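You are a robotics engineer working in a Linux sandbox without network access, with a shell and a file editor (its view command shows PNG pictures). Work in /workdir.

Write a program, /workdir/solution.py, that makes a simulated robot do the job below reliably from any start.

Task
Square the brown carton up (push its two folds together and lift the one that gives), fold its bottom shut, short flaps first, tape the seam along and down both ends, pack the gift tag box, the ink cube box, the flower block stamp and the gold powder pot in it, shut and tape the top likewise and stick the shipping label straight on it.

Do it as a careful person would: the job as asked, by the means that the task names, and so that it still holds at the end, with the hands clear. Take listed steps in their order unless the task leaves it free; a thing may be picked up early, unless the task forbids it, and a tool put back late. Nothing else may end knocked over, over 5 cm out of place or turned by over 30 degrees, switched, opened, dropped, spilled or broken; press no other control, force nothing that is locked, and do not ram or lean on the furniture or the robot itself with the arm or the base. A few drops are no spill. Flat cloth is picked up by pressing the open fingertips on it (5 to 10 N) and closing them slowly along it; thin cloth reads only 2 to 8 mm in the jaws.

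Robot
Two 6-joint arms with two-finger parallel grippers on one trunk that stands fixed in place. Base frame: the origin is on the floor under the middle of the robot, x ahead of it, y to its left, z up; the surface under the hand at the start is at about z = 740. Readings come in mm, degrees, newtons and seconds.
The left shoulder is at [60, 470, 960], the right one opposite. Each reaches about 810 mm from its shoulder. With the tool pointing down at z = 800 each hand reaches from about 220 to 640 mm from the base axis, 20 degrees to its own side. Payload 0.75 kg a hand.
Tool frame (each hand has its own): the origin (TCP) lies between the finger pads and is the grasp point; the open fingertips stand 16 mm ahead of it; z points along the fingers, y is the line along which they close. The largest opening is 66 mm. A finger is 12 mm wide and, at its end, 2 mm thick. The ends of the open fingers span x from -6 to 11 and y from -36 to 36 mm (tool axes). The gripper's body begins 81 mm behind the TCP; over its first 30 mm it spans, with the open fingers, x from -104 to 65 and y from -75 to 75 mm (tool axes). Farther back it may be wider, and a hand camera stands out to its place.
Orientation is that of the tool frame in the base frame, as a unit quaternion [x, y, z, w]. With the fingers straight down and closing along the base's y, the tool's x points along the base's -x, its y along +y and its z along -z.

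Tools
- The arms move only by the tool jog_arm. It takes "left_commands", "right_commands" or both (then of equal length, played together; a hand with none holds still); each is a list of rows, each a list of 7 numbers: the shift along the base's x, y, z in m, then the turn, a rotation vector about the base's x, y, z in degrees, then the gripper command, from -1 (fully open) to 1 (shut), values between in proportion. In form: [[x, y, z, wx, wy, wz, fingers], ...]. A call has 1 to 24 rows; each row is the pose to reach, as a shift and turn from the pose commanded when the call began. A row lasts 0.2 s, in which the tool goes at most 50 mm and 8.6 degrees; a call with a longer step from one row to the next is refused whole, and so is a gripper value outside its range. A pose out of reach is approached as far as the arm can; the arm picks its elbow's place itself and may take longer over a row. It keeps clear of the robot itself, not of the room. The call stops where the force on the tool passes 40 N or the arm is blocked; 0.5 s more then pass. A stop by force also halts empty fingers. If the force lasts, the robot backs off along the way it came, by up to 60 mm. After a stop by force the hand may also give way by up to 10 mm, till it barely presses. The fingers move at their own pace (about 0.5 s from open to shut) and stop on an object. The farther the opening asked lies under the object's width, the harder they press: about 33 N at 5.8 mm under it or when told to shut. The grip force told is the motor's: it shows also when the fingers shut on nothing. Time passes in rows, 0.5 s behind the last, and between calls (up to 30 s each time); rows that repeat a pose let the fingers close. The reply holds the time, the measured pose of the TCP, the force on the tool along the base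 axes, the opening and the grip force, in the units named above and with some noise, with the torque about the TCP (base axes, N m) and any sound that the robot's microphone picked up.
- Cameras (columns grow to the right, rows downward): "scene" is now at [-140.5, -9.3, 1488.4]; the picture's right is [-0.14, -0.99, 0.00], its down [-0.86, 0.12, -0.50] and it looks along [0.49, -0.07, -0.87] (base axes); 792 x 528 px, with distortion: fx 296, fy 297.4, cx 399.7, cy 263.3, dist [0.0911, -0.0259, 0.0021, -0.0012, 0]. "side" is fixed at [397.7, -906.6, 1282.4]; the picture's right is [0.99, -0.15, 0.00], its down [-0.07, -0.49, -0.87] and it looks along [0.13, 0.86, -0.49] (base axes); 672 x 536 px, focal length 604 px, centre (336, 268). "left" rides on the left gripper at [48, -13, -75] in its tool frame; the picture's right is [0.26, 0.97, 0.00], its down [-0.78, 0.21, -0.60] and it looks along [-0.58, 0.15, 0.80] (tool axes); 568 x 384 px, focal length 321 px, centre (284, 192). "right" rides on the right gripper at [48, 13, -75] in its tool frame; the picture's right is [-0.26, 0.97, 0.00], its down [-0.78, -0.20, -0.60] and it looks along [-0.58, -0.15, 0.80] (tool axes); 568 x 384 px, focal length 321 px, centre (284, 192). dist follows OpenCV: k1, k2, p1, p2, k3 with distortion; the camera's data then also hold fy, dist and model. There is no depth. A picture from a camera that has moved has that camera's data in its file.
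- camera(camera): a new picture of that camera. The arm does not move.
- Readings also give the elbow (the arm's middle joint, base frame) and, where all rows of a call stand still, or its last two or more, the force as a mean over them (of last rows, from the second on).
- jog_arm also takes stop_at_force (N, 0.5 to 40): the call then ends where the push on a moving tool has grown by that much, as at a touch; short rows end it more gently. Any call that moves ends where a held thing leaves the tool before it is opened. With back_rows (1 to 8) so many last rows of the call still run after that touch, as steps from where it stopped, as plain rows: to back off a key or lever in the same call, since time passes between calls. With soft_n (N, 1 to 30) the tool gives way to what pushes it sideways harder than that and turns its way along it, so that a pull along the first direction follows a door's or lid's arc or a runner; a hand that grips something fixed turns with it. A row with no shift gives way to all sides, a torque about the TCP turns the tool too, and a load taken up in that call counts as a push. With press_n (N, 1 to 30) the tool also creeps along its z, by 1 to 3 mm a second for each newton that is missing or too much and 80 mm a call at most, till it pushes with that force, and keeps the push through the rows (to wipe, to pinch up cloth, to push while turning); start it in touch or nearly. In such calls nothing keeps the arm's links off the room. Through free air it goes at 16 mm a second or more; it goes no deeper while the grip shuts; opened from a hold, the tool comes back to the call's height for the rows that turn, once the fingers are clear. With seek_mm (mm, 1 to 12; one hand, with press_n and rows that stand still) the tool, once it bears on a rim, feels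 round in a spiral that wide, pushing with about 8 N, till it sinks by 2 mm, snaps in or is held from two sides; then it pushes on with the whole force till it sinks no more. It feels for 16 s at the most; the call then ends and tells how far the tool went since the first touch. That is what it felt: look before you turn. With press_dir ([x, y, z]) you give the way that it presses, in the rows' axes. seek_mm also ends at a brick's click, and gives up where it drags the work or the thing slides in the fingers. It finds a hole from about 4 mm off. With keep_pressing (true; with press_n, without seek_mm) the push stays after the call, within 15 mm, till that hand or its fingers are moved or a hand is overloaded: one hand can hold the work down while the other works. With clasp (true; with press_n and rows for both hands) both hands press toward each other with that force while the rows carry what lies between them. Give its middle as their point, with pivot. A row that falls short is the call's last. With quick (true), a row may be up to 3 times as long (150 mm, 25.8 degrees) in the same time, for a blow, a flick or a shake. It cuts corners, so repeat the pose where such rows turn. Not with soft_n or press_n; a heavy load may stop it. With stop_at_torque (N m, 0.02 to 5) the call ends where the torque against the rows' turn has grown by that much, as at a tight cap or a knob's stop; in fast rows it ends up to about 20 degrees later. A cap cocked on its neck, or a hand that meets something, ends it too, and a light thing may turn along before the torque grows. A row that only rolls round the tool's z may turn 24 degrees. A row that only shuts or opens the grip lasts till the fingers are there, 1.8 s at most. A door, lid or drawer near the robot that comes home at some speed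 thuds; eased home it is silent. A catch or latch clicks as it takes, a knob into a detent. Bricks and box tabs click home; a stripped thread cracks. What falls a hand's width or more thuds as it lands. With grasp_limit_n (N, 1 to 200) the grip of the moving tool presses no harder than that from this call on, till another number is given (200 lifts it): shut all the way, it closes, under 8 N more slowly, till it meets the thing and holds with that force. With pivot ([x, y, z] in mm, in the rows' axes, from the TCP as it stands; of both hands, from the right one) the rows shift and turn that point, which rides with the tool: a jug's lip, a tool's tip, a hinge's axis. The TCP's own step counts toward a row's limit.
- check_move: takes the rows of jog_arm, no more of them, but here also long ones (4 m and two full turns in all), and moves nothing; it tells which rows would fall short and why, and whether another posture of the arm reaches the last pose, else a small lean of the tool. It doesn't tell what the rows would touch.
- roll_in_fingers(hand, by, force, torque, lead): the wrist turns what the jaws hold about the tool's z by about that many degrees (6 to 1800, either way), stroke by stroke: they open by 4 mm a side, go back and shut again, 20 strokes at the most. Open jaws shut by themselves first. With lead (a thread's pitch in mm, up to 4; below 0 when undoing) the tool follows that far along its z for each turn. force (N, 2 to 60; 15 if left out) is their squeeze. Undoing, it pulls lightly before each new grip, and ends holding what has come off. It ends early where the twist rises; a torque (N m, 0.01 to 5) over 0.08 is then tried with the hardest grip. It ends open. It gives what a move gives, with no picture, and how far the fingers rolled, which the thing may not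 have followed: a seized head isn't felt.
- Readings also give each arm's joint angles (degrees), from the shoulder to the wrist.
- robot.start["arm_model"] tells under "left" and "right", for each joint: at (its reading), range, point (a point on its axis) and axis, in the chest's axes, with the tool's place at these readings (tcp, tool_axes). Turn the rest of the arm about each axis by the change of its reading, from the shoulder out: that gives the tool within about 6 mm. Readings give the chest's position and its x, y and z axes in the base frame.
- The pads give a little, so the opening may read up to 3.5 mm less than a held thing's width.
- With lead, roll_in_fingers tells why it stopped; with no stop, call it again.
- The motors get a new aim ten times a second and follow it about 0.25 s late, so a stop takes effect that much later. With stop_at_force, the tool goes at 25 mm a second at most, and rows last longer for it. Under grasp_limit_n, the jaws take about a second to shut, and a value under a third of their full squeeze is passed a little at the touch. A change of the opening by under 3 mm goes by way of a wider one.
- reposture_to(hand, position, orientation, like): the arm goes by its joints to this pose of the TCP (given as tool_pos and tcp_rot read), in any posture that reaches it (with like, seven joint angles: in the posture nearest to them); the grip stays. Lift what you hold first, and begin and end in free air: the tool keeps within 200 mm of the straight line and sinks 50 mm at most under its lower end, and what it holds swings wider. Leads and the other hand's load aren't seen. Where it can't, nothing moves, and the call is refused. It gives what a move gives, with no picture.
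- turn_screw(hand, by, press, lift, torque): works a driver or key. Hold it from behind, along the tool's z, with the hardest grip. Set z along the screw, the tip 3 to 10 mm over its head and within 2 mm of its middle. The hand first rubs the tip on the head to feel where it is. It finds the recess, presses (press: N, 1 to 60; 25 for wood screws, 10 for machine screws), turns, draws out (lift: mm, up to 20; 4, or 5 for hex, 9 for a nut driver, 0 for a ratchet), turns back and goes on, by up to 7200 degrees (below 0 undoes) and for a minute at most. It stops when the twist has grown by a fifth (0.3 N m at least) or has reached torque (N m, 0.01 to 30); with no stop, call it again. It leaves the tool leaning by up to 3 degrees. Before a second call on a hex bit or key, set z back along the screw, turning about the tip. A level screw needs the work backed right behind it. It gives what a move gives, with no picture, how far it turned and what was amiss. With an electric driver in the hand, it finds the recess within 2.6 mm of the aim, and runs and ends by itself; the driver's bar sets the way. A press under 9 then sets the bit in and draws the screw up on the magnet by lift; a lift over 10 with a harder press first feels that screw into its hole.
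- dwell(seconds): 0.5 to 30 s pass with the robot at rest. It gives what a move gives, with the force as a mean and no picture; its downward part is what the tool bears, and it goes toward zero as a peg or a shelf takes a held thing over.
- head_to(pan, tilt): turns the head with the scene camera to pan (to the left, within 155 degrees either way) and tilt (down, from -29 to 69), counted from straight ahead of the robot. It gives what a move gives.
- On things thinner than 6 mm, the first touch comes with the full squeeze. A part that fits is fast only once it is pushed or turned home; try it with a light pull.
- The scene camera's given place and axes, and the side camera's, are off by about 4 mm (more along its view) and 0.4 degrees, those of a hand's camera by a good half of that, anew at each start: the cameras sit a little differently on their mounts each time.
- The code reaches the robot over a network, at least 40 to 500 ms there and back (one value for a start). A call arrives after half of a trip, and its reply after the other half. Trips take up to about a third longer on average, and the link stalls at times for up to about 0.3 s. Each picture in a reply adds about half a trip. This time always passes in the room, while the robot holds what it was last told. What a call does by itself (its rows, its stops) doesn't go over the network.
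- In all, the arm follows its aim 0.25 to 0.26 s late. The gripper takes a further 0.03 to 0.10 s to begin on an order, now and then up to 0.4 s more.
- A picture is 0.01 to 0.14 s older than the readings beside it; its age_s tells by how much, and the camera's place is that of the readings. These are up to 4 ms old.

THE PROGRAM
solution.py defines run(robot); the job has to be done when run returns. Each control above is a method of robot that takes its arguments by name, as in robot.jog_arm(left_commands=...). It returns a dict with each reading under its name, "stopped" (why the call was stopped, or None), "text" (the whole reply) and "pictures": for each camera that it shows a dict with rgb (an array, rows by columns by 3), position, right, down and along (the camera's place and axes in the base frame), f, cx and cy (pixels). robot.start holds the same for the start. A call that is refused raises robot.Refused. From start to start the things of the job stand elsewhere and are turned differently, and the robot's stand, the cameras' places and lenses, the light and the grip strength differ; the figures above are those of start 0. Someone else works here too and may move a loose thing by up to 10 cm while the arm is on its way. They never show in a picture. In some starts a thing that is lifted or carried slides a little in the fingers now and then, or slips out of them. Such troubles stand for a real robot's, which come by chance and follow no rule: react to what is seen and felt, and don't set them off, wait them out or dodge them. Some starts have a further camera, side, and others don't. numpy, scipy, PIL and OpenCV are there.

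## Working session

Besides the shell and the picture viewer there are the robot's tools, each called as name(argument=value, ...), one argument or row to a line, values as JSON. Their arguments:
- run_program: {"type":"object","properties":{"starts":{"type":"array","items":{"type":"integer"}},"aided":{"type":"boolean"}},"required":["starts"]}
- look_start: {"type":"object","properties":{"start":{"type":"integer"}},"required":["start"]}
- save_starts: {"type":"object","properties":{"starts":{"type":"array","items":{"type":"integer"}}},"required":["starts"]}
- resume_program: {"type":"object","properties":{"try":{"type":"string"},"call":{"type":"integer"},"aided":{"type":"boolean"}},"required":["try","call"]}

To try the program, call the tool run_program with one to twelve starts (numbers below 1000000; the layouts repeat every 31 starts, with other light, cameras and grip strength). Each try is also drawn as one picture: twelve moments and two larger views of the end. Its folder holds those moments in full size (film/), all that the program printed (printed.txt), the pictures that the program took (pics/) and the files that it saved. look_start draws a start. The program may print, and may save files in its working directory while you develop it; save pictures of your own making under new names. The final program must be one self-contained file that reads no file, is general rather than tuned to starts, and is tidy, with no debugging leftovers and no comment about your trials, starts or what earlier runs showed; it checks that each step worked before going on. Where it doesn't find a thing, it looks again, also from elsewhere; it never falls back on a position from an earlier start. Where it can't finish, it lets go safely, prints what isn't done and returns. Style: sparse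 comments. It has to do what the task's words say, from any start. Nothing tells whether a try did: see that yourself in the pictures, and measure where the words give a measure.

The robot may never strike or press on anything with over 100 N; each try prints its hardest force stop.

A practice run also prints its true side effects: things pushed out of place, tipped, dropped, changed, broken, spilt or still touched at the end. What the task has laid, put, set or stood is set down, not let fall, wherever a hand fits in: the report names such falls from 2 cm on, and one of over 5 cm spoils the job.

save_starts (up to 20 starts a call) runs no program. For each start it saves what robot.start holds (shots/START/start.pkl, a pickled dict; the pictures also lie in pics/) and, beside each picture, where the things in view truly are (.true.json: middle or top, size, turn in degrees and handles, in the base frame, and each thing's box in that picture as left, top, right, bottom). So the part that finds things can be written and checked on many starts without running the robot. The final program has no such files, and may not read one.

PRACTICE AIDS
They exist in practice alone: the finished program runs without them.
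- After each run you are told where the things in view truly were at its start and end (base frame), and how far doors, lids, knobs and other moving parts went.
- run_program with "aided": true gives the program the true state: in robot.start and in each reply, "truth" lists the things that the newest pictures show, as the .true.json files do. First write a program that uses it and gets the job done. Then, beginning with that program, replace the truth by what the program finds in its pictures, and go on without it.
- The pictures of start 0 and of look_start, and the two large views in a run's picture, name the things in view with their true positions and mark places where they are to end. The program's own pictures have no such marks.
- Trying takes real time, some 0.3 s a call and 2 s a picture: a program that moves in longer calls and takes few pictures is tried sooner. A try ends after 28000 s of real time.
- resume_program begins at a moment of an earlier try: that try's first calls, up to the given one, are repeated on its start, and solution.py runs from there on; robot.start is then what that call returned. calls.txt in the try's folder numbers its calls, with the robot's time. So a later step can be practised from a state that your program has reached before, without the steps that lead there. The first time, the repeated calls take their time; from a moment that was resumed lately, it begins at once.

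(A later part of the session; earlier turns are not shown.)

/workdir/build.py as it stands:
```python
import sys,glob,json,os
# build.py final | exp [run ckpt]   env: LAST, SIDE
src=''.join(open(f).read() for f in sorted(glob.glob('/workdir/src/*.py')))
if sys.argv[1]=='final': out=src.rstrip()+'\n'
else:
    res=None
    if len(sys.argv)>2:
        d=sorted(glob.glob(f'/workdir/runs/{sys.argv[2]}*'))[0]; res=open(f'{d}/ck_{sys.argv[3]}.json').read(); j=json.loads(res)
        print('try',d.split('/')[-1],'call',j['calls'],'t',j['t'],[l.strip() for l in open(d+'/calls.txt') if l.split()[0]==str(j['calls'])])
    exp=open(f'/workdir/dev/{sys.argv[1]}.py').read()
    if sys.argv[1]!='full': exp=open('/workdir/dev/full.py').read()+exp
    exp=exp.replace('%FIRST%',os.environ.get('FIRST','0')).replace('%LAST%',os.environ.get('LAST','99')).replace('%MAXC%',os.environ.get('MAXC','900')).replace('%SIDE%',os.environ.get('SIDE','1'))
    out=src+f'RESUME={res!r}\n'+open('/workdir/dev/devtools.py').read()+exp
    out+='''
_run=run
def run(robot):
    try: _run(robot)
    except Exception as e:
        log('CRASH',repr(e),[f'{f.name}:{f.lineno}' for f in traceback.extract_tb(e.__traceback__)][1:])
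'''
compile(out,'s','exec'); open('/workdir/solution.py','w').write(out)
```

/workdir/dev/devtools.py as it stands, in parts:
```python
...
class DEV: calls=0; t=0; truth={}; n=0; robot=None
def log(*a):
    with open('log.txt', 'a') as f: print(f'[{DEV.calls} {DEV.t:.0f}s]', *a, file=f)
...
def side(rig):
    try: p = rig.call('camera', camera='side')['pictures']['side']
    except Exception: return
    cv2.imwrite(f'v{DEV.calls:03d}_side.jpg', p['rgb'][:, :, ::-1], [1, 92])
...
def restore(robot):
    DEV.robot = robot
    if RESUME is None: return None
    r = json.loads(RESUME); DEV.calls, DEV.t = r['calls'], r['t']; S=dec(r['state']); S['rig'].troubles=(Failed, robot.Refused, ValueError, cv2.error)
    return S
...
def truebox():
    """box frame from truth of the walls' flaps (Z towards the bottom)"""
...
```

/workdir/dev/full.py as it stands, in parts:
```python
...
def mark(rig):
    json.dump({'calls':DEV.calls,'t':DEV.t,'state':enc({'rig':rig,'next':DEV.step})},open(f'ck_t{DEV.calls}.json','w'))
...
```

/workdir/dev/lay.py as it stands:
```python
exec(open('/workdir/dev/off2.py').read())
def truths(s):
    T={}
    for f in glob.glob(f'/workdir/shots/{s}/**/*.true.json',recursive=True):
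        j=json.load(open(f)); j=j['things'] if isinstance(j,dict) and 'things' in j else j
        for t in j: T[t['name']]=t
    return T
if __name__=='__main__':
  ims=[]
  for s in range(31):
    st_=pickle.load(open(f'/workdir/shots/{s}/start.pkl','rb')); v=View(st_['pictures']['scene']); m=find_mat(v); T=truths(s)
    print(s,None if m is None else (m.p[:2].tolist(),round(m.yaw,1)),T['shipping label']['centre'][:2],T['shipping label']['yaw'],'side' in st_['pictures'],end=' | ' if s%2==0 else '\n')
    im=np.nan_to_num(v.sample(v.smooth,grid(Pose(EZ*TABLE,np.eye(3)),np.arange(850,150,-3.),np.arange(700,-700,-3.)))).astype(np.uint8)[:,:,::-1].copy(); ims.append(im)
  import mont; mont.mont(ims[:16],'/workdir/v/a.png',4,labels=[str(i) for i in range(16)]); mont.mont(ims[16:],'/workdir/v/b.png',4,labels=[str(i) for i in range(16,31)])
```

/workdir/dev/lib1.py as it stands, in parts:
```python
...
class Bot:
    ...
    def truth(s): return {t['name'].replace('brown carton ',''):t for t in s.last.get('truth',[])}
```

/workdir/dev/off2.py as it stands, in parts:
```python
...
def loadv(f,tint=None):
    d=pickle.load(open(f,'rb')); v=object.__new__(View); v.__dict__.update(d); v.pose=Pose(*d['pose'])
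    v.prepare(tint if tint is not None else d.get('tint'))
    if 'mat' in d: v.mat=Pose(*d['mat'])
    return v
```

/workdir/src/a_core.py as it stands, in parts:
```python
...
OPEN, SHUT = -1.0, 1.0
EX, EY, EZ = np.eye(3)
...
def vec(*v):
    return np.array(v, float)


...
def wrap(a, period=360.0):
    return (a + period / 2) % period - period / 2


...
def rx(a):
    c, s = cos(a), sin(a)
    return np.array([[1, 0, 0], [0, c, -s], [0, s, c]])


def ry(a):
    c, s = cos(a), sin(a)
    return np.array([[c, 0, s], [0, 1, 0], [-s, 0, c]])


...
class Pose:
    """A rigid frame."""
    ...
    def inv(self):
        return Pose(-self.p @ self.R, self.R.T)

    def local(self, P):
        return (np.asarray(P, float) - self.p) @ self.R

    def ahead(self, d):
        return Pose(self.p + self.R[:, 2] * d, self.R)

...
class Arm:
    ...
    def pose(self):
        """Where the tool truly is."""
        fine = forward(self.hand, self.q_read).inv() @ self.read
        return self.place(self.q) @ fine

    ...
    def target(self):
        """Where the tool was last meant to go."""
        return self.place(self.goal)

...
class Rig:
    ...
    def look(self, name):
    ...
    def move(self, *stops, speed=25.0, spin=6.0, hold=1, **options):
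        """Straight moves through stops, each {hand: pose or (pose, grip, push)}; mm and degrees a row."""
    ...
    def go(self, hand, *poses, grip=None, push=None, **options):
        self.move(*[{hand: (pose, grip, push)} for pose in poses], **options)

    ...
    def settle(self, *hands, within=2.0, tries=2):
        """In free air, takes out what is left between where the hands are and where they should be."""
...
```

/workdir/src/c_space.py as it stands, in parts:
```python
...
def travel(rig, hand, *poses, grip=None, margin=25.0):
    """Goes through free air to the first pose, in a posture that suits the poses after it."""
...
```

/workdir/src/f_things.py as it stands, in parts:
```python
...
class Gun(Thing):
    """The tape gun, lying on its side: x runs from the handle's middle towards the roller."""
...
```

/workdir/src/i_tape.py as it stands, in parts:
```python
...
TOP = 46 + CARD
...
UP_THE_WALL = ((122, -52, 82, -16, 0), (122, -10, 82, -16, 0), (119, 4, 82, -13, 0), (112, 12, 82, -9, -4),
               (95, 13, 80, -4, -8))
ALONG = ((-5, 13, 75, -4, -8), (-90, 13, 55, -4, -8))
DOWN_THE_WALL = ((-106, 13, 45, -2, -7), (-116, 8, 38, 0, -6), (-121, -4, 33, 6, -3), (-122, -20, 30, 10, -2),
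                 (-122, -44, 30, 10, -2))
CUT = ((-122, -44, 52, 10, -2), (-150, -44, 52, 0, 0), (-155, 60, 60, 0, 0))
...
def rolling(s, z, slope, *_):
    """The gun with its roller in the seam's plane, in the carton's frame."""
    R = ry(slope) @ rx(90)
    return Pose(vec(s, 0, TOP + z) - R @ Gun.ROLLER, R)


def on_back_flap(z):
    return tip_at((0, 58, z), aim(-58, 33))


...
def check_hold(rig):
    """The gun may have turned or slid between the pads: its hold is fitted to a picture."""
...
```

```bash
cd /workdir; ls -t /workdir/*.md /workdir/notes* 2>/dev/null; cat dev/d18.py; grep -n "class Gun" -A45 src/f_things.py; cat src/z_run.py
```

```text
exec(open('/workdir/dev/tt.py').read())
import re
ims=[];labs=[]
for D in sorted(glob.glob('/workdir/runs/072*'))[1:9]:
    for c in [int(m) for m in re.findall(r'\[(\d+) \d+s\] cover',open(D+'/log.txt').read())][-2:]:
        v=loadv(f'{D}/v{c:03d}_scene.pkl'); T=v.truth
        P=np.mean([t.get('centre',t.get('top')) for n,t in T.items() if 'flap' in n or 'wall' in n or n=='brown carton'] or [(430,0,800)],0)
        im=cv2.resize(v.rgb[:,:,::-1],None,fx=2.5,fy=2.5,interpolation=cv2.INTER_CUBIC); im=(255*(im/255.)**.65).astype(np.uint8)
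        ims.append(crop(v,im,P,150,2.5)); labs.append(D[-3:]+f' {c}')
mont.mont(ims,'/workdir/v/a.png',4,labels=labs)
81:class Gun(Thing):
82-    """The tape gun, lying on its side: x runs from the handle's middle towards the roller."""
83-
84-    name, z, top, yaws, home = "tape gun", TABLE + 29, 24.0, range(0, 360, 10), None
85-    ROLL, ROLLER = vec(130.5, 25, 0), vec(231, -32, 0)
86-    BALLS = np.array([(x, 0, 0, 19) for x in range(-50, 70, 22)]
87-                     + [(128 + 27 * cos(a), 25 + 27 * sin(a), 0, 30) for a in range(0, 360, 45)]
88-                     + [(185, 0, 0, 26), (205, -24, -12, 15), (205, -24, 12, 15)]
89-                     + [(230, -37, z, 12) for z in (-14, 0, 14)], float)
90-
91-    def solids(self):
92-        roll = [block(Pose(self.ROLL, rz(a)), (-53, -22, -29), (53, 22, 24)) for a in range(0, 180, 45)]
93-        return roll + [block(WORLD, (-60, -11, -29), (72, 11, 15)), block(WORLD, (170, -50, -29), (245, 10, 24))]
94-
95-    def pattern(self, X, Y):
96-        x, y, _ = self.ROLL
97-        return [("teal", ring(X - x, Y - y, 0, 28)), ("brown", ring(X - x, Y - y, 41, 52)),
98-                ("teal", inside(X - 5, Y, 58, 10))]
99-
100-    def wires(self):
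101-        x, y, _ = self.ROLL
102-        return np.concatenate([circle(x, y, 25, 55), circle(x, y, 25, 38), rectangle(65, 11, 15, 7) + EX * 5.5])
103-
104-    def wires_in_hand(self):
105-        (x, y, _), (a, b, _) = self.ROLL, self.ROLLER
106-        tape = [wire((x + 50, y + 23, z), (a - 12, b - 6, z), (a, b - 13, z), step=6) for z in (25, -25)]
107-        return np.concatenate([circle(x, y, z, radius) for z, radius in ((25, 55), (25, 38), (-25, 55))] + tape
108-                              + [wire((a + 6.5, b - 11, -25), (a + 6.5, b - 11, 25), step=6)]
109-                              + [wire((-60, s, z), (50, s, z)) for s in (-9, 9) for z in (14, -14)])
110-
111-
112-class Label(Thing):
113-    """The shipping label on its feeder: x runs from its free end into the feeder."""
114-
115-    name, z, near_colour, yaws = "shipping label", TABLE + 75, "white", range(-70, 71, 10)
116-    HALF, pinch = (57, 38), 0.0
117-
118-    def solids(self):
119-        return [block(WORLD, (-33, -60, -75), (85, 60, 0))]
120-
121-    def pattern(self, X, Y):
122-        rim = band(X, Y, *self.HALF, 5, 17)
123-        return [("white", inside(X, Y, *self.HALF)), ("white", band(X, Y, *self.HALF, -7, 0)), ("not white", rim),
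124-                ("not brown", rim & (X > -30)), ("dark", rim & (X > -30))]
125-
126-    def wires(self):
# ---------------------------------------------------------------- the job

STEPS = [("find the things", survey), ("square the carton", square_carton), ("stand it up", stand_up),
         ("fold the bottom", fold_flaps), ("tape the bottom", tape_seam), ("put the gun back", return_gun),
         ("turn the carton over", turn_over), ("spread the flaps", spread_flaps), ("pack the goods", pack_goods),
         ("fold the top", fold_flaps), ("tape the top", tape_seam), ("put the gun back", return_gun),
         ("bring the carton to the label", bring_to_labelling), ("peel the label off", peel_label),
         ("stick it on", stick_label)]


def back_off(rig, hand):
    """Takes a hand out of touch. It lets go of the carton, but keeps a loose thing that it still holds."""
    arm = rig[hand]
    arm.halted()
    if arm.held is not None and arm.width < 10:
        thing, lost = arm.held, arm.pose @ arm.hold.inv()
        thing.pose, thing.lost = Pose((*lost.p[:2], thing.z), rz(lost.yaw)), True
        rig.things[thing.name] = arm.release()
    start = arm.target
    ways = [[start + EZ * 90], [start.ahead(-50) + EZ * 50]]
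    if arm.cargo is None:
        ways.insert(0, [start.ahead(-50) + EZ * (0 if arm.pinching else 25), start.ahead(-50) + EZ * 40])
        grip = opening(50) if arm.pinching else min(arm.grip, opening(arm.width + 14))
        arm.release()
        rig.jaws(hand, grip)
    for way in ways:
        if follow(hand, arm.goal, [arm.base.inv() @ pose for pose in [start] + way])[1] > 0:
            return rig.go(hand, *way, speed=12)


def recover(rig):
    """After a mishap, takes the hands away and looks where things have got to."""
    for hand in HANDS:
        with contextlib.suppress(Stopped):
            back_off(rig, hand)
    park(rig, *[hand for hand in HANDS if rig[hand].cargo is None])
    carton = rig.things.get("carton")
    if isinstance(carton, Flat):
        carton.angle = max(carton.angle, 6)
        seek(rig, "left", carton, rig.mat.p, 0)
    elif carton is not None:
        if carton.shut() and not carton.taped:
            carton.flaps[BACK, 1] = carton.flaps[FRONT, 1] = 60
        track(rig, 0 if carton.taped else 45, 35)
    for thing in list(rig.things.values()):
        if isinstance(thing, Thing) and thing.lost:
            find_lost(rig, thing)


def find_lost(rig, thing):
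    hand = "right" if isinstance(thing, Gun) else "left"
    if isinstance(thing, Good):
        thing.z = TABLE + 4
        thing.pose.p[2] = thing.z
    seek(rig, hand, thing, thing.pose.p, 250)
    thing.lost = False
    if isinstance(thing, Good):
        thing.packed = floor_gap(thing.pose.p[None], rig.things["carton"].pose, BOX_HALF) < 0


def attempt(rig, step, tries=4):
    for count in range(tries):
        try:
            if count:
                recover(rig)
            return step(rig)
        except rig.troubles:
            if count == tries - 1:
                raise


def let_go(rig):
    """Puts back what the hands hold and takes them clear."""
    for hand in HANDS * 2:
        with contextlib.suppress(*rig.troubles):
            back_off(rig, hand)
            if isinstance(rig[hand].held, Gun):
                return_gun(rig)
            elif rig[hand].held is not None:
                put_down(rig, hand, rig[hand].held.pose, OPEN)
            park(rig, hand)
            rig.jaws(hand, OPEN)


def run(robot):
    rig = Rig(robot)
    for i, (_, step) in enumerate(STEPS):
        try:
            attempt(rig, step)
        except rig.troubles as trouble:
            let_go(rig)
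            print(f"Not done, because {trouble}:", ", ".join(name for name, _ in STEPS[i:]))
            return
```

```bash
cd /workdir; cat dev/tt.py; python3 - <<'E'
exec(open('/workdir/dev/tt.py').read())
v=loadv('/workdir/runs/072_start48/v204_scene.pkl')
for n,t in v.truth.items(): print(n,t)
E
sed -n 184,200p runs/072_start48/calls.txt | cut -c1-200; ls runs/072_start48 | grep -v ck_ | head -20; ls runs/072_start48/pics | head
```

```text
exec(open('/workdir/dev/tc.py').read())
exec(open('/workdir/dev/lay.py').read().split("if __name__")[0].split('\n',1)[1])
def truepose(th,T):
    if isinstance(th,Gun):
        t=T.get('teal tape gun'); return t and Pose(Pose((*t['centre'][:2],769),rz(t['yaw']))(-93.5,-17.5,0),rz(t['yaw']))
    if isinstance(th,Flat): t=T.get('brown carton'); return t and Pose((*t['centre'][:2],740),rz(t['yaw']))
    t=T.get(th.name)
    return t and Pose((*t['centre'][:2],th.z),rz(t['yaw']+(90 if isinstance(th,Label) else 0)))
def err(th,T):
    p=truepose(th,T)
    if p is None: return None
    return np.r_[(th.pose.p-p.p)[:2],0 if getattr(th,'round',0) else wrap(th.pose.yaw-p.yaw,180 if isinstance(th,Good) else 360)]
def drawt(v,th,im,pose=None,z=2,col=(0,255,255)):
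    pose=pose or th.pose; W=th.wires()[:,0]; W=W[~hidden(W,pose.local(v.pose.p),th.solids())]
    for u in (v.project(pose(W))+.5)*z: cv2.circle(im,tuple(u.astype(int)),1,col,-1)
def runtruth(s):
    T=truths(s)
    for f in sorted(glob.glob(f'/workdir/runs/058_start{s}/v*.pkl')): T.update(pickle.load(open(f,'rb'))['truth'])
    return T
brown carton {'name': 'brown carton', 'centre': [365.0, -176.0, 861.0], 'size': [210.0, 91.0, 4.0], 'yaw': -34.0, 'tilt': 90, 'foot_top_z': [816.0, 907.0]}
gift tag box {'name': 'gift tag box', 'centre': [563.0, 390.0, 763.0], 'size': [84.0, 52.0, 30.0], 'yaw': 88.0, 'tilt': 0, 'foot_top_z': [748.0, 778.0]}
inside {'name': 'brown carton inside', 'top': [408.0, -113.0, 901.0], 'size': [198.0, 138.0], 'yaw': -34.0}
ink cube box {'name': 'ink cube box', 'centre': [633.0, 388.0, 761.0], 'size': [104.0, 38.0, 26.0], 'yaw': 88.0, 'tilt': 0, 'foot_top_z': [748.0, 774.0]}
flower block stamp {'name': 'flower block stamp', 'centre': [489.0, 392.0, 761.0], 'size': [62.0, 42.0, 27.0], 'yaw': 88.0, 'tilt': 0, 'foot_top_z': [748.0, 775.0]}
gold powder pot {'name': 'gold powder pot', 'centre': [417.0, 395.0, 768.0], 'size': [48.0, 48.0, 41.0], 'yaw': 88.0, 'tilt': 0, 'foot_top_z': [748.0, 789.0]}
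shipping label {'name': 'shipping label', 'centre': [395.0, -353.0, 815.0], 'size': [76.0, 114.0, 0.0], 'yaw': -112.0, 'tilt': 0, 'foot_top_z': [814.0, 816.0]}
teal tape gun {'name': 'teal tape gun', 'centre': [461.0, -338.0, 1035.0], 'size': [307.0, 125.0, 58.0], 'yaw': -30.0, 'tilt': 86, 'foot_top_z': [869.0, 1202.0], 'handles': [[408.0, -311.0, 1109.0]]}
back bottom flap {'name': 'brown carton back bottom flap', 'centre': [430.0, -81.0, 907.0], 'handles': [[441.0, -124.0, 907.0]], 'moves': 'turns', 'axis': [0.83, -0.56, 0.0], 'pivot': [451.0, -49.0, 907.0], 'now': 90.3, 'shut_open': [90.0, 0.0]}
back wall {'name': 'brown carton back wall', 'centre': [451.0, -49.0, 861.0], 'moves': 'turns', 'axis': [0.0, 0.0, 1.0], 'pivot': [537.0, -109.0, 861.0], 'now': 90.2, 'shut_open': [90.0, 0.0]}
left bottom flap {'name': 'brown carton left bottom flap', 'centre': [351.0, -74.0, 903.0], 'handles': [[389.0, -71.0, 903.0]], 'moves': 'turns', 'axis': [0.56, 0.83, 0.0], 'pivot': [319.0, -53.0, 903.0], 'now': 90.0, 'shut_open': [90.0, 0.0]}
right bottom flap {'name': 'brown carton right bottom flap', 'centre': [465.0, -151.0, 903.0], 'handles': [[427.0, -154.0, 903.0]], 'moves': 'turns', 'axis': [-0.56, -0.83, 0.0], 'pivot': [496.0, -173.0, 903.0], 'now': 90.0, 'shut_open': [90.0, 0.0]}
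front bottom flap {'name': 'brown carton front bottom flap', 'centre': [386.0, -145.0, 907.0], 'handles': [[374.0, -101.0, 907.0]], 'moves': 'turns', 'axis': [-0.83, 0.56, 0.0], 'pivot': [365.0, -176.0, 907.0], 'now': 90.3, 'shut_open': [90.0, 0.0]}
left wall {'name': 'brown carton left wall', 'centre': [319.0, -53.0, 861.0], 'moves': 'turns', 'axis': [0.0, 0.0, 1.0], 'pivot': [363.0, 8.0, 861.0], 'now': 89.8, 'shut_open': [90.0, 0.0]}
right wall {'name': 'brown carton right wall', 'centre': [496.0, -172.0, 861.0], 'moves': 'turns', 'axis': [0.0, 0.0, 1.0], 'pivot': [453.0, -234.0, 861.0], 'now': 89.8, 'shut_open': [90.0, 0.0]}
back top flap {'name': 'brown carton back top flap', 'centre': [451.0, -49.0, 778.0], 'handles': [[451.0, -48.0, 748.0]], 'moves': 'turns', 'axis': [-0.83, 0.56, 0.0], 'pivot': [451.0, -49.0, 816.0], 'now': -0.9, 'shut_open': [90.0, 0.0]}
184 505.1 s jog_arm
185 508.7 s jog_arm
186 513.2 s jog_arm
187 515.2 s jog_arm
188 520.4 s jog_arm
189 522.0 s reposture_to
190 524.1 s jog_arm
191 525.6 s jog_arm
192 527.5 s jog_arm
193 532.7 s jog_arm
194 538.5 s jog_arm
195 542.7 s jog_arm
196 546.6 s jog_arm
197 549.1 s jog_arm
198 552.6 s jog_arm
199 554.9 s jog_arm
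200 556.8 s jog_arm
calls.txt
film
film.png
log.txt
pics
printed.txt
solution.py
v003_scene.jpg
v003_scene.pkl
v005_left.jpg
v005_left.pkl
v007_left.jpg
v007_left.pkl
v009_left.jpg
v009_left.pkl
v011_left.jpg
v011_left.pkl
v013_left.jpg
v013_left.pkl
v015_left.jpg
000_left.json
000_left.png
000_right.json
000_right.png
000_scene.json
000_scene.png
000_side.json
000_side.png
004_scene.json
004_scene.png
```

```bash
cd /workdir; python3 dev/d18.py; for d in runs/072*; do echo $d $(grep -E "heard|cover" $d/log.txt | sed -E 's/.*heard: //; s/.*cover (.*)/|\1|/; s/rip/r/g; s/snap/S/g; s/, //g' | tr '\n' ' '); done
```

```text
runs/072_start105 rr r rrr rrr rr S |1.0| [676 2401s] recover:2535 q0.58 n303 d0 box [419. 20.] y-105 s0 [-57-54-54-45]
runs/072_start147 rr r rrr r rr rr S |1.0| rSrr r rrr rrr SrS rS |1.0|
runs/072_start48 rr r rrr rrr r r r r r S |1.0| rSrr r rrr rrr r r r r rr S |1.0|
runs/072_start51 rr r rrr rrr S |1.0| rSrr rrr rrr rSr S |1.0|
runs/072_start53 rr r rrr rrr SrS rS |1.0| rSr rr rrr rrr rrSr S |1.0|
runs/072_start55 r r Sr r rrr r rr r r S |0.8| |the seam ['tape_seam:2113''require:27'] le[-0.2 -0.6 10.7] F[ 1 -2 -2] re[-0.5 -0.6 -3.4] F[ 9 3 -3]| [208 543s] recover:2535 q0.56 n269 d2 box [ 422. -115.] y-44 s0 [93937830] err [-2. 1.7 -0. ] [0. 0. 0.] true [90909090] th90 r r rr rrr rr rr r r S |1.0| [292 768s] recover:2535 q0.65 n251 d1 box [407. 28.] y-109 s0 [-48-57-30] rSrr r rrr rrr r r S |1.0|
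runs/072_start59 rr rrr rrr r S |1.0| rSrr r rrr rrr SrS rS |1.0|
runs/072_start60 rr r rrr rrrr r S |1.0| [196 487s] recover:2535 q0.44 n222 d24 box [ 440. -104.] y-43 s0 [90909090] err [-0.9 4.3 -0. ] [0. 0. 1.] true ['?'899090] th90 rSrr r rrr r rrr rSr rS |1.0|
runs/072_start67 rr r rrr r rr r S |1.0| rSrr r rrr rrr rrSr S |1.0|
runs/072_start72 rr r rrr r rrr r S |1.0| rSr rr rr r rrr r r S |1.0|
runs/072_start88 rr r rrr rrr r r r r S |1.0| rSrr rrr rrr r rS rS |1.0|
runs/072_start92 rr r rrr r rr rr S |1.0| [459 1223s] recover:2535 q0.65 n304 d4 box [391. 41.] y-105 s0 [-54-54-51-45] rSr rr rrr rrr rrSr S |1.0|
```

View /workdir/v/a.png

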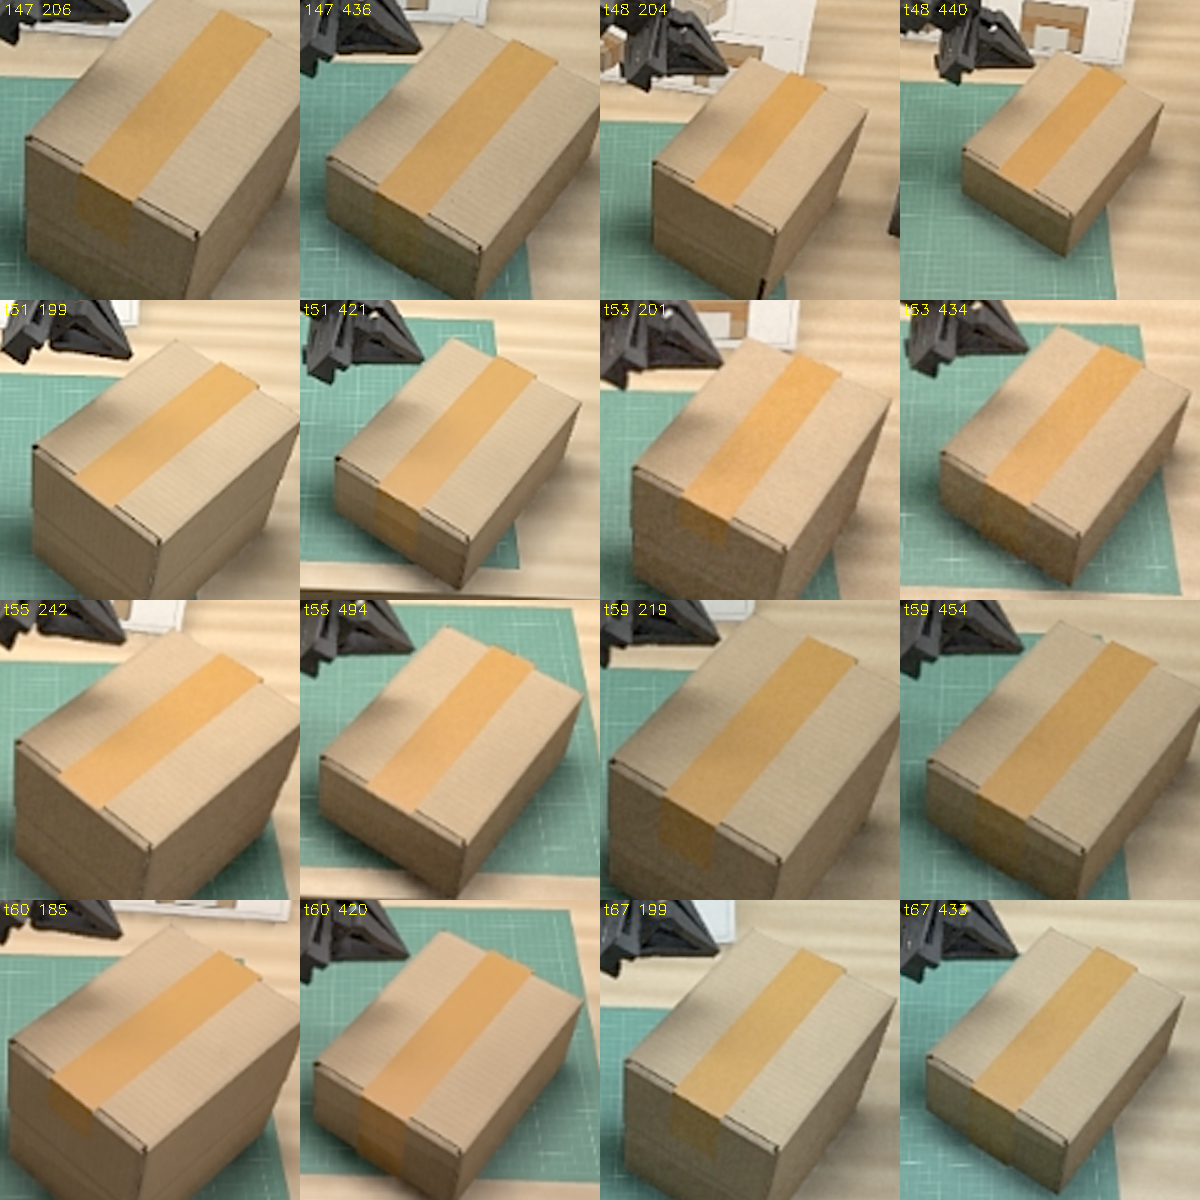

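```bash
cd /workdir; sed -n 19,40p runs/072_start48/log.txt | cut -c1-220; cat src/h_close.py | sed -n 1,206p
```

```text
[145 422s] DONE 3 fold the bottom real 760
[150 430s] <genexpr>:1498 tape gun True [ 409.3 -188.4] 4 d1 true ([411.0, -191.0, 769.0], 2.0)
[160 454s] drag_to_site:2041 q0.65 n248 d2 box [446.  56.] y-92 s0 [93, 93, 39, 54] err [-0.3 -0.3 -0.1] [-0. -0.  0.] true [87, 87, 52, 52] th89
[162 459s] pinch_flap:1816 q0.60 n247 d0 box [446.  56.] y-92 s0 [93, 93, 42, 54] err [-0.  -0.3 -0.1] [-0. -0. -0.] true [87, 87, 52, 52] th89
[172 484s] lay_tape:2051 q0.70 n223 d3 box [ 406. -112.] y-34 s0 [87, 90, 42, 48] err [-2.3 -0.5 -0.1] [-0. -0. -0.] true [86, 87, 42, 52] th90
[178 493s] press_shut:1931 q0.50 n190 d2 box [ 405. -113.] y-34 s0 [90, 90, 90, 90] err [-2.1 -0.4 -0.1] [-0. -0.  0.] true [90, 90, 90, 90] th90
[179 493s] hold [ 0. -0.  0.] [0.  2.3 0. ] tilt 92.0 92
[184 505s]   text: heard: rip, rip
[185 509s]   text: heard: rip
[186 513s]   text: heard: rip, rip, rip
[193 533s]   text: heard: rip, rip, rip
[194 538s]   text: heard: rip
[195 543s]   text: heard: rip
[196 547s]   text: heard: rip
[197 549s]   text: heard: rip
[198 553s]   text: heard: rip
[199 555s]   text: heard: snap
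[204 564s] tape_seam:2112 q0.58 n223 d1 box [ 406. -113.] y-34 s0 [90, 90, 90, 90] err [-2.4 -1.1 -0.1] [-0.  0. -0.] true [90, 90, 90, 90] th90
[204 564s] cover 1.0
[204 564s] DONE 4 tape the bottom real 1014
[209 579s] clear_gun_place:2135 q0.62 n166 d13 box [465. -37.] y-38 s0 [90, 90, 90, 90] err [-1.6  0.4 -0.1] [ 0. -0.  1.] true [90, 90, 90, 90] th90
[212 587s] clear_gun_place:2135 q0.65 n167 d11 box [478.  26.] y-37 s0 [90, 90, 90, 90] err [-3.1 -0.2 -0.1] [ 0. -0.  0.] true [90, 90, 90, 90] th90
# ---------------------------------------------------------------- folding the flaps

SHORT_WAY = ((-75, 75), (-52, 62), (-30, 54), (0, 56), (25, 58), (50, 55), (80, 48), (102, 44), (122, 43))


def on_short(hand, yaw, angle, r):
    """A hand's tips on the outside of the short flap at its own end, in the carton's frame."""
    return tip_at(Carton.hinge((SIDE[hand], 0), angle)(r, 0, 8), aim(yaw, max(30, angle - 72)))


def bending(U, hand, yaw, start):
    """From before a short flap that stands at start until it is bent in past level."""
    poses = [U @ on_short(hand, yaw, *p) for p in SHORT_WAY if p[0] > start - 31]
    return [poses[0].ahead(-20)] + poses


def over_shorts(pitch, x, z):
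    """The open left hand between the long flaps, with a finger for each short one."""
    return tip_at((x, 0, z), aim(90, pitch))


def edge_grip(n, slant, angle):
    """A pinch on a long flap's side edge: the back one's by the right hand, the front one's by the left."""
    hinge, inward = Carton.hinge(n, angle), -n[1] * EX
    z = inward * cos(slant) - hinge.R[:, 0] * sin(slant)
    return Pose(hinge(52, 0, CARD / 2) - inward * 90, frame(z, np.cross(hinge.R[:, 0], inward)))


def over_seam(z, y=0.0):
    """The open left hand with a finger for each long flap."""
    return tip_at((-45, y, z), aim(0, 45))


def folding(U, n, slant, start, end):
    return [U @ edge_grip(n, slant, a) for a in np.linspace(start, end, int(abs(end - start) / 16) + 2)]


def dragging(start, end, slant, angle):
    return [start.towards(end, t) @ edge_grip(FRONT, slant, angle) + EZ * 5 for t in np.linspace(0, 1, 6)]


def approach(poses):
    return [poses[0].ahead(-45)] + poses


def bending_yaw(rig, U, hand, start):
    yaws = (8, -4, -16) if hand == "left" else (175, 187, 199)
    return easiest(rig, hand, lambda yaw: bending(U, hand, yaw, start), yaws)


def holding_pitch(rig, U, front):
    return easiest(rig, "left", lambda pitch: [U @ over_shorts(pitch, *p) for p in ((-28, 132), (-22, 75), (0, 37))],
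                   (90, 80, 70) if front < -30 else (90, 82))


def folding_slant(rig, U, n, start):
    return easiest(rig, HANDS[n == BACK], lambda slant: approach(folding(U, n, slant, start, 72)), (20, 5, -8))


def dragging_slant(rig, start, end, angle):
    return easiest(rig, "left", lambda slant: approach(dragging(start, end, slant, angle)), (20, 5, -8))


def closing_ease(rig, U, start):
    over_handle = rig.things["tape gun"].pose(rectangle(55, 77, 0)[:, 0] - EX * 15)
    yield (floor_gap(over_handle, U, BOX_HALF) + 5) / 15
    for hand, n in (("right", BACK), ("left", FRONT)):
        yield folding_slant(rig, U, n, start)[0] / 0.7
        yield bending_yaw(rig, U, hand, start)[0] / 0.7
    yield holding_pitch(rig, U, start)[0] / 0.7
    yield ease(rig, "left", [U @ over_seam(125, -20), U @ over_seam(53)])


def pinch_flap(rig, n, slant, *further):
    """Takes a long flap by its side edge; further are the hand's later poses. Returns the flap's angle."""
    box, hand = rig.things["carton"], HANDS[n == BACK]
    besides = [0, -16, 16, 0, 0]
    for _ in range(5):
        grip, wide = box.pose @ edge_grip(n, slant, box.flaps[n, 1]), opening(54 if box.flaps[n, 1] < 20 else 40)
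        travel(rig, hand, *approach([grip]), *further, grip=wide, margin=15)
        seen = track(rig, 15).pose @ edge_grip(n, slant, box.flaps[n, 1])
        if grip.apart(seen)[0] < 20:
            angle = box.flaps[n, 1] + besides.pop(0)
            grip = box.pose @ edge_grip(n, slant, angle)
            rig.go(hand, grip.ahead(-35), grip, speed=12)
            rig.jaws(hand, SHUT)
            if rig[hand].width > 1:
                rig[hand].pinching = True
                return angle
            rig.go(hand, grip.ahead(-45), speed=12)
    raise Failed("a long flap could not be pinched")


def let_go_of_flap(rig, hand):
    require(rig[hand].width > 1, "a long flap slipped out")
    rig.jaws(hand, opening(16))
    rig.go(hand, rig[hand].target.ahead(-55), speed=12)
    rig[hand].release()


def drag(rig, site):
    """The left hand drags the carton by its front flap."""
    box = rig.things["carton"]
    _, slant = dragging_slant(rig, box.pose, site, box.flaps[FRONT, 1])
    angle = pinch_flap(rig, FRONT, slant, *dragging(box.pose, site, slant, box.flaps[FRONT, 1]))
    rig.go("left", *dragging(box.pose, site, slant, angle), site @ edge_grip(FRONT, slant, angle), speed=12)
    box.pose = site
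    let_go_of_flap(rig, "left")


def make_room_to_fold(rig):
    box, feet = rig.things["carton"], footprints(rig)
    start = min(box.flaps[FRONT, 1], box.flaps[BACK, 1])

    def rate(U):
        yield floor_gap(feet, U, BOX_HALF) / 25
        yield (100 - overhang(rig, U, BOX_HALF)) / 50
        yield dragging_slant(rig, box.pose, U, box.flaps[FRONT, 1])[0] / 0.7
        yield from closing_ease(rig, U, start)

    if min(closing_ease(rig, box.pose, start)) < 0.1:
        drag(rig, choose(spots(415, 30, box.pose.p[2], (-100, -90, -110), 80), rate, "to fold the flaps"))
        track(rig, 15)


def fold_short_flaps(rig):
    """Both hands bend the short flaps in past level. Ends with the open left hand holding both down."""
    box = rig.things["carton"]
    start = min(box.flaps[LEFT, 1], box.flaps[RIGHT, 1], 50) - 9
    yaws = {h: bending_yaw(rig, box.pose, h, start)[1] for h in HANDS}
    for h in HANDS:
        travel(rig, h, *bending(box.pose, h, yaws[h], start), grip=SHUT, margin=15)
    U = track(rig, 15).pose
    *way, bent = [dict(zip(HANDS, pair)) for pair in zip(*[bending(U, h, yaws[h], start)[1:] for h in HANDS])]
    rig.move(*way, speed=10)
    rig.move({h: (bent[h], None, -EZ * 5) for h in HANDS}, speed=6, spin=4)
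    rig.call("dwell", seconds=10)
    rig.move(way[-1], speed=8)
    box.shear, box.locked = 0, True
    eased = {h: U @ on_short(h, yaws[h], 60, 49) for h in HANDS}
    rig.go("left", eased["left"], eased["left"].ahead(-60), speed=15)
    box.flaps[LEFT, 1], box.flaps[RIGHT, 1] = 60, 93
    _, pitch = holding_pitch(rig, U, box.flaps[FRONT, 1])

    def down(*way, speed):
        rig.go("left", *[box.pose @ over_shorts(pitch, *p) for p in way], speed=speed)

    travel(rig, "left", U @ over_shorts(pitch, -28, 132), U @ over_shorts(pitch, 0, 37), grip=OPEN, margin=12)
    track(rig, 15)
    down((-28, 120), speed=25)
    rig.settle("left", within=1)
    down((-28, 100), (-22, 75), (-10, 54), speed=8)
    box.flaps[LEFT, 1] = 85
    track(rig)
    down((0, 50), speed=5)
    rig.settle("left", within=1.5)
    down((0, 37), speed=5)
    rig.go("right", eased["right"], eased["right"].ahead(-80), speed=15)
    box.flaps[LEFT, 1] = box.flaps[RIGHT, 1] = 93


def fold_long_flaps(rig):
    """The back flap takes the short ones over from the left hand. Ends with that hand pressing all four shut."""
    box, right = rig.things["carton"], rig["right"]
    back, front = (folding_slant(rig, box.pose, n, box.flaps[n, 1])[1] for n in (BACK, FRONT))
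    angle = pinch_flap(rig, BACK, back, *folding(box.pose, BACK, back, box.flaps[BACK, 1], 70))
    U = box.pose
    rig.go("right", *folding(U, BACK, back, angle, 42), speed=8, push=-EZ * 3)
    require(right.pose.apart(right.target)[0] < 12, "a short flap is in the back flap's way")
    box.flaps[BACK, 1] = 42
    rig.go("left", rig["left"].target + U.R @ vec(0, -8, 35), speed=12)
    later = folding(U, FRONT, front, box.flaps[FRONT, 1], 72)
    travel(rig, "left", *approach(later), grip=opening(54), margin=15)
    rig.go("right", *folding(U, BACK, back, 42, 70), speed=8, push=-EZ * 4)
    box.flaps[BACK, 1], box.flaps[LEFT, 1], box.flaps[RIGHT, 1] = 70, 90, 90

    angle = pinch_flap(rig, FRONT, front, *later)
    U = box.pose
    rig.go("left", *folding(U, FRONT, front, angle, 72), speed=8, push=-EZ * 3)
    rig.call("dwell", seconds=6)
    rig.go("left", *folding(U, FRONT, front, 72, 42), speed=8)
    let_go_of_flap(rig, "left")
    box.flaps[FRONT, 1] = 30
    travel(rig, "left", U @ over_seam(128, -24), U @ over_seam(53), grip=OPEN, margin=15)
    U = track(rig, 15).pose
    rig.go("left", U @ over_seam(118, -24))
    rig.go("left", *[U @ over_seam(*p) for p in ((98, -16), (85, -4), (70, 3))], speed=8, push=-EZ * 5)
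    let_go_of_flap(rig, "right")
    press_shut(rig, U)


def press_shut(rig, U):
    rig.go("left", U @ over_seam(53), speed=8, push=-EZ * 20)
    require(U.local(rig["left"].tip)[2] < 64, "the flaps do not lie flat")
    rig.things["carton"].set_shut()
    return track(rig).pose


def fold_flaps(rig):
    flaps = rig.things["carton"].flaps
    if flaps[BACK, 1] < 32 or flaps[FRONT, 1] < 22:
        make_room_to_fold(rig)
        fold_short_flaps(rig)
        fold_long_flaps(rig)
```

```bash
cd /workdir; cat > dev/tp.py <<'E'
def gunlog(rig,tag,pic=True):
    arm=rig['right']; side(rig); T=dict(DEV.truth); rig.look('scene'); T={**T,**DEV.truth}; DEV.truth=T
    B=truebox(); U=rig.things['carton'].pose; B=Pose(B.p,B.R@np.round(B.R.T@U.R))
    g=T.get('teal tape gun'); G=arm.pose@arm.hold.inv(); Gt=arm.target@arm.hold.inv()
    def sl(R): x=B.R.T@R[:,0]; return round(np.degrees(np.arctan2(-x[2],x[0])),1)
    out=f"{tag} aim {B.local(Gt(Gun.ROLLER))-EZ*TOP} {sl(Gt.R)} believed {B.local(G(Gun.ROLLER))-EZ*TOP} {sl(G.R)} F{B.R.T@arm.force} boxerr {B.R.T@(U.p-B.p)} {wrap(U.yaw-B.yaw):.0f} tilt {np.degrees(np.arccos(B.R[2,2])):.1f}"
    if g and g.get('handles'):
        C,H=B.local(vec(*g['centre'])),B.local(vec(*g['handles'][0])); d=C-H
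        s=np.degrees(np.arctan2(-d[2],d[0]))+np.degrees(np.arctan2(17.5,93.5))
        r=C+ry(s)@rx(90)@(Gun.ROLLER-vec(93.5,17.5,0))
        out+=f" true {r-EZ*TOP} {s:.1f} tilt {g['tilt']} Cerr {C-B.local(G(93.5,17.5,0))}"
    log(out)
def run(robot):
    S=restore(robot); rig=DEV.rig=S['rig']; DEV.step=4
    box, arm = rig.things["carton"], rig["right"]; U=box.pose
    def roll(*way, **options):
        rig.heard = ""
        rig.move(*[{"right": (U @ rolling(*p) @ arm.hold, None, U.R[:, 0] * p[3] + EZ * p[4])} for p in way], **options)
        return rig.heard
    check_hold(rig)
    roll((150, 20, 82, 0, 0), (145, -52, 82, 0, 0))
    rig.settle("right"); gunlog(rig,'before')
    roll((125, -52, 82, 0, 0), speed=4)
    roll(*UP_THE_WALL[:2], speed=4); gunlog(rig,'up')
    roll(*UP_THE_WALL[2:], speed=4)
    roll(ALONG[0], speed=7); gunlog(rig,'mid')
    rig.go("left", rig["left"].target + EZ * 40, speed=10)
    travel(rig, "left", U @ on_back_flap(85).ahead(-20), U @ on_back_flap(51), grip=SHUT, margin=15)
    rig.go("left", U @ on_back_flap(70))
    rig.go("left", U @ on_back_flap(51), push=-EZ * 18, speed=6)
    roll(ALONG[1], speed=7); gunlog(rig,'along'); mark(rig)
    for p in DOWN_THE_WALL:
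        roll(p, speed=4); gunlog(rig,f'down {p}')
    roll(CUT[0], speed=5, spin=3); gunlog(rig,'cut')
    roll((-122, -44, 62, 10, -2), speed=5, spin=3); gunlog(rig,'cut2')
    roll(CUT[1], speed=5); gunlog(rig,'off')
    roll(CUT[2]); gunlog(rig,'up')
E
MAXC=800 SIDE=0 python3 build.py tp 072_start48 t178
```

```text
try 072_start48 call 178 t 492.8 ['178 493.2 s camera']
```

resume_program(
  try="072_start48",
  call=178,
  aided=true,
)

```text
start 48: the program ran to its end; ended at 573 s after 50 calls; force stops 0; side effects: wc carton back bottom is still touched; wc gun is still touched; picture: runs/073_start48/film.png
truly, at the start (base frame, mm): gift tag box middle [563.0, 390.0, 763.0], turned 88.0 degrees; brown carton inside top [313.0, 153.0, 818.0], turned -79.0 degrees; ink cube box middle [633.0, 387.0, 761.0], turned 88.0 degrees; flower block stamp middle [489.0, 392.0, 761.0], turned 88.0 degrees; gold powder pot middle [417.0, 395.0, 768.0], turned 88.0 degrees; shipping label middle [395.0, -353.0, 815.0], turned -112.0 degrees; brown carton back bottom flap middle [298.0, -3.0, 751.0], turned to 0.0 degrees (shut 90.0, open 0.0); brown carton right bottom flap middle [307.0, -32.0, 744.0], turned to -0.0 degrees (shut 90.0, open 0.0); brown carton back wall middle [380.0, 13.0, 751.0], turned to 178.0 degrees (shut 90.0, open 0.0); brown carton right wall middle [386.0, -17.0, 744.0], turned to 2.0 degrees (shut 90.0, open 0.0); brown carton front bottom flap middle [269.0, 144.0, 742.0], turned to 0.0 degrees (shut 90.0, open 0.0); brown carton left bottom flap middle [267.0, 174.0, 748.0], turned to 0.0 degrees (shut 90.0, open 0.0); brown carton left wall middle [346.0, 190.0, 748.0], turned to 2.0 degrees (shut 90.0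, open 0.0); brown carton back top flap middle [462.0, 29.0, 751.0], turned to 0.0 degrees (shut 90.0, open 0.0); brown carton front top flap middle [434.0, 176.0, 742.0], turned to 0.0 degrees (shut 90.0, open 0.0); brown carton left top flap middle [424.0, 205.0, 748.0], turned to 0.0 degrees (shut 90.0, open 0.0)
truly, at the end (base frame, mm): brown carton middle [364.0, -177.0, 861.0], turned -34.0 degrees; gift tag box middle [563.0, 390.0, 763.0], turned 88.0 degrees; brown carton inside top [407.0, -114.0, 901.0], turned -34.0 degrees; ink cube box middle [633.0, 388.0, 761.0], turned 88.0 degrees; flower block stamp middle [489.0, 392.0, 761.0], turned 88.0 degrees; gold powder pot middle [417.0, 395.0, 768.0], turned 88.0 degrees; shipping label middle [395.0, -353.0, 815.0], turned -112.0 degrees; brown carton back bottom flap middle [429.0, -82.0, 907.0], turned to 90.3 degrees (shut 90.0, open 0.0); teal tape gun middle [258.0, -21.0, 1110.0], turned -44.0 degrees; brown carton left bottom flap middle [350.0, -75.0, 903.0], turned to 90.0 degrees (shut 90.0, open 0.0); brown carton right bottom flap middle [464.0, -152.0, 903.0], turned to 90.0 degrees (shut 90.0, open 0.0); brown carton front bottom flap middle [385.0, -146.0, 907.0], turned to 90.3 degrees (shut 90.0, open 0.0); brown carton left wall middle [318.0, -54.0, 861.0], turned to 89.8 degrees (shut 90.0, open 0.0); brown carton right wall middle [496.0, -173.0, 861.0], turned to 89.8 degrees (shut 90.0, open 0.0); brown carton back top flap middle [451.0, -49.0, 778.0], turned to -2.0 degrees (shut 90.0, open 0.0); brown carton left top flap middle [319.0, -54.0, 781.0], turned to 0.3 degrees (shut 90.0, open 0.0)
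truly, parts that move: brown carton back bottom flap turns from 90 (shut) to 0 (open) degrees: 0 at the start, -2.5 to 90.4 on the way, 90.3 at the end; brown carton right bottom flap turns from 90 (shut) to 0 (open) degrees: -0 at the start, -0.1 to 119.8 on the way, 90 at the end; brown carton back wall turns from 90 (shut) to 0 (open) degrees: 178 at the start, 45 to 178 on the way, 90.2 at the end; brown carton right wall turns from 90 (shut) to 0 (open) degrees: 2 at the start, 2 to 135 on the way, 89.8 at the end; brown carton front bottom flap turns from 90 (shut) to 0 (open) degrees: 0 at the start, -1.2 to 90.3 on the way, 90.3 at the end; brown carton left bottom flap turns from 90 (shut) to 0 (open) degrees: 0 at the start, -0.3 to 124.2 on the way, 90 at the end; brown carton left wall turns from 90 (shut) to 0 (open) degrees: 2 at the start, 2 to 135 on the way, 89.8 at the end; brown carton back top flap turns from 90 (shut) to 0 (open) degrees: 0 at the start, -2.1 to 1.3 on the way, -2 at the end
```

```bash
cd /workdir; cat runs/073_start48/log.txt | cut -c1-260; ls runs/073_start48/*side.jpg
```

```text
[179 493s] hold [ 0. -0.  0.] [-0.   2.1  0. ] tilt 91.8 92
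[184 499s] before aim [143.3  -1.6 -51.7] 81.8 believed [143.5  -1.9 -50.9] 81.7 F[ 0.3  3.  -8.9] boxerr [-1.7 -1.2 -0.1] -0 tilt 0.2 true [143.4  -1.6 -53.7] 82.9 tilt 90 Cerr [ 2.8  0.6 -3.4]
[186 506s]   text: heard: rip, rip
[188 506s] up aim [120.2  -1.5  -9.7] 81.8 believed [100.    0.6 -11.9] 82.5 F[  6.8  -0.  -10.7] boxerr [-1.7 -1.2 -0.1] -0 tilt 0.2 true [120.6   2.9 -16.4] 76.8 tilt 91 Cerr [ 6.1  0.4 -2.1]
[189 511s]   text: heard: rip
[190 515s]   text: heard: rip, rip, rip
[192 515s] mid aim [-6.9 -1.6 12.9] 74.8 believed [-15.6  -3.2  17.6] 75.7 F[1.9 6.5 4.1] boxerr [-1.7 -1.6 -0.1] 0 tilt 0.2 true [-6.9 -4.5 13.7] 74.2 tilt 90 Cerr [ 4.8  0.3 -3.6]
[199 536s]   text: heard: rip, rip, rip
[201 536s] along aim [-91.9  -3.5  13. ] 55.0 believed [-95.4  -4.1  15.4] 55.2 F[ 4.  -6.   3.3] boxerr [-1.9 -3.8 -0. ] 0 tilt 0.3 true [-86.9  -3.6  12.9] 54.3 tilt 89 Cerr [ 6.4  0.  -3.1]
[202 541s]   text: heard: rip
[204 541s] down (-106, 13, 45, -2, -7) aim [-107.9   -3.5   13. ] 45.0 believed [-107.6   -6.3   13.6] 44.9 F[ 6.2 -6.4  0.2] boxerr [-1.9 -3.8 -0. ] 0 tilt 0.3 true [-97.9  -3.9  12.6] 43.8 tilt 89 Cerr [ 7.1  0.1 -2.2]
[207 545s] down (-116, 8, 38, 0, -6) aim [-117.9   -3.5    8. ] 38.0 believed [-113.    -6.5   11.2] 37.5 F[ 7.2 -5.8  0. ] boxerr [-1.9 -3.8 -0. ] 0 tilt 0.3 true [-102.7   -4.2   12.5] 36.1 tilt 89 Cerr [ 7.4 -0.2 -0.6]
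[210 548s] down (-121, -4, 33, 6, -3) aim [-122.9   -3.6   -4. ] 33.0 believed [-106.9   -4.2   10.1] 31.1 F[ 5.9 -6.9  3.3] boxerr [-1.9 -3.8 -0. ] 0 tilt 0.3 true [-96.1  -1.5  11.6] 29.6 tilt 89 Cerr [ 7.7  0.1 -1. ]
[211 552s]   text: heard: rip
[213 552s] down (-122, -20, 30, 10, -2) aim [-123.9   -3.7  -20. ] 30.0 believed [-98.1  -5.3  -1.8] 26.5 F[-1.4  1.6  7.3] boxerr [-1.9 -3.8 -0. ] 0 tilt 0.3 true [-81.   -0.8  11.2] 20.9 tilt 90 Cerr [ 7.1 -0.2  2.6]
[216 555s] down (-122, -44, 30, 10, -2) aim [-123.8   -3.1  -44.1] 30.0 believed [-95.5   1.  -10.3] 24.1 F[-3.3  3.4 13.4] boxerr [-1.8 -3.3 -0.1] -0 tilt 0.3 true [-73.8   3.3  12.3] 14.8 tilt 83 Cerr [ 6.6 -0.3  4.2]
[217 560s]   text: heard: rip
[219 560s] cut aim [-123.8   -3.8  -44. ] 52.0 believed [-89.    4.8  -2.8] 46.8 F[-6.7  6.6 13.9] boxerr [-1.9 -3.9 -0. ] -0 tilt 0.3 true [-57.6   0.6  12.6] 36.7 tilt 84 Cerr [8.8 0.4 3.2]
[220 564s]   text: heard: rip
[222 564s] cut2 aim [-124.    -5.7  -44. ] 62.0 believed [-86.    6.1   2.8] 56.9 F[-5.9  5.2 17.9] boxerr [-2.  -5.5 -0. ] 0 tilt 0.3 true [-53.6  -2.1  13.1] 47.0 tilt 85 Cerr [8.4 0.  2.7]
[223 568s]   text: heard: rip
[225 568s] off aim [-151.9   -0.6  -44. ] 52.0 believed [-129.7    7.8  -13.9] 46.6 F[ 7.4 -4.8  9.2] boxerr [-1.9 -0.9 -0.1] -0 tilt 0.3 true [-86.9   5.9  12.4] 31.5 tilt 73 Cerr [10.   0.1  6.4]
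[226 572s]   text: heard: snap
[228 572s] up aim [-156.8   -0.2   59.9] 60.0 believed [-157.9   -1.8   60.6] 60.8 F[-0.6  0.1 -9.3] boxerr [-1.8 -1.3 -0.1] -0 tilt 0.3 true [-157.4   -5.4   54.4] 63.1 tilt 86 Cerr [ 6.4 -4.7 -5.3]
runs/073_start48/v183_side.jpg
runs/073_start48/v187_side.jpg
runs/073_start48/v191_side.jpg
runs/073_start48/v200_side.jpg
runs/073_start48/v203_side.jpg
runs/073_start48/v206_side.jpg
runs/073_start48/v209_side.jpg
runs/073_start48/v212_side.jpg
runs/073_start48/v215_side.jpg
runs/073_start48/v218_side.jpg
runs/073_start48/v221_side.jpg
runs/073_start48/v224_side.jpg
runs/073_start48/v227_side.jpg
```

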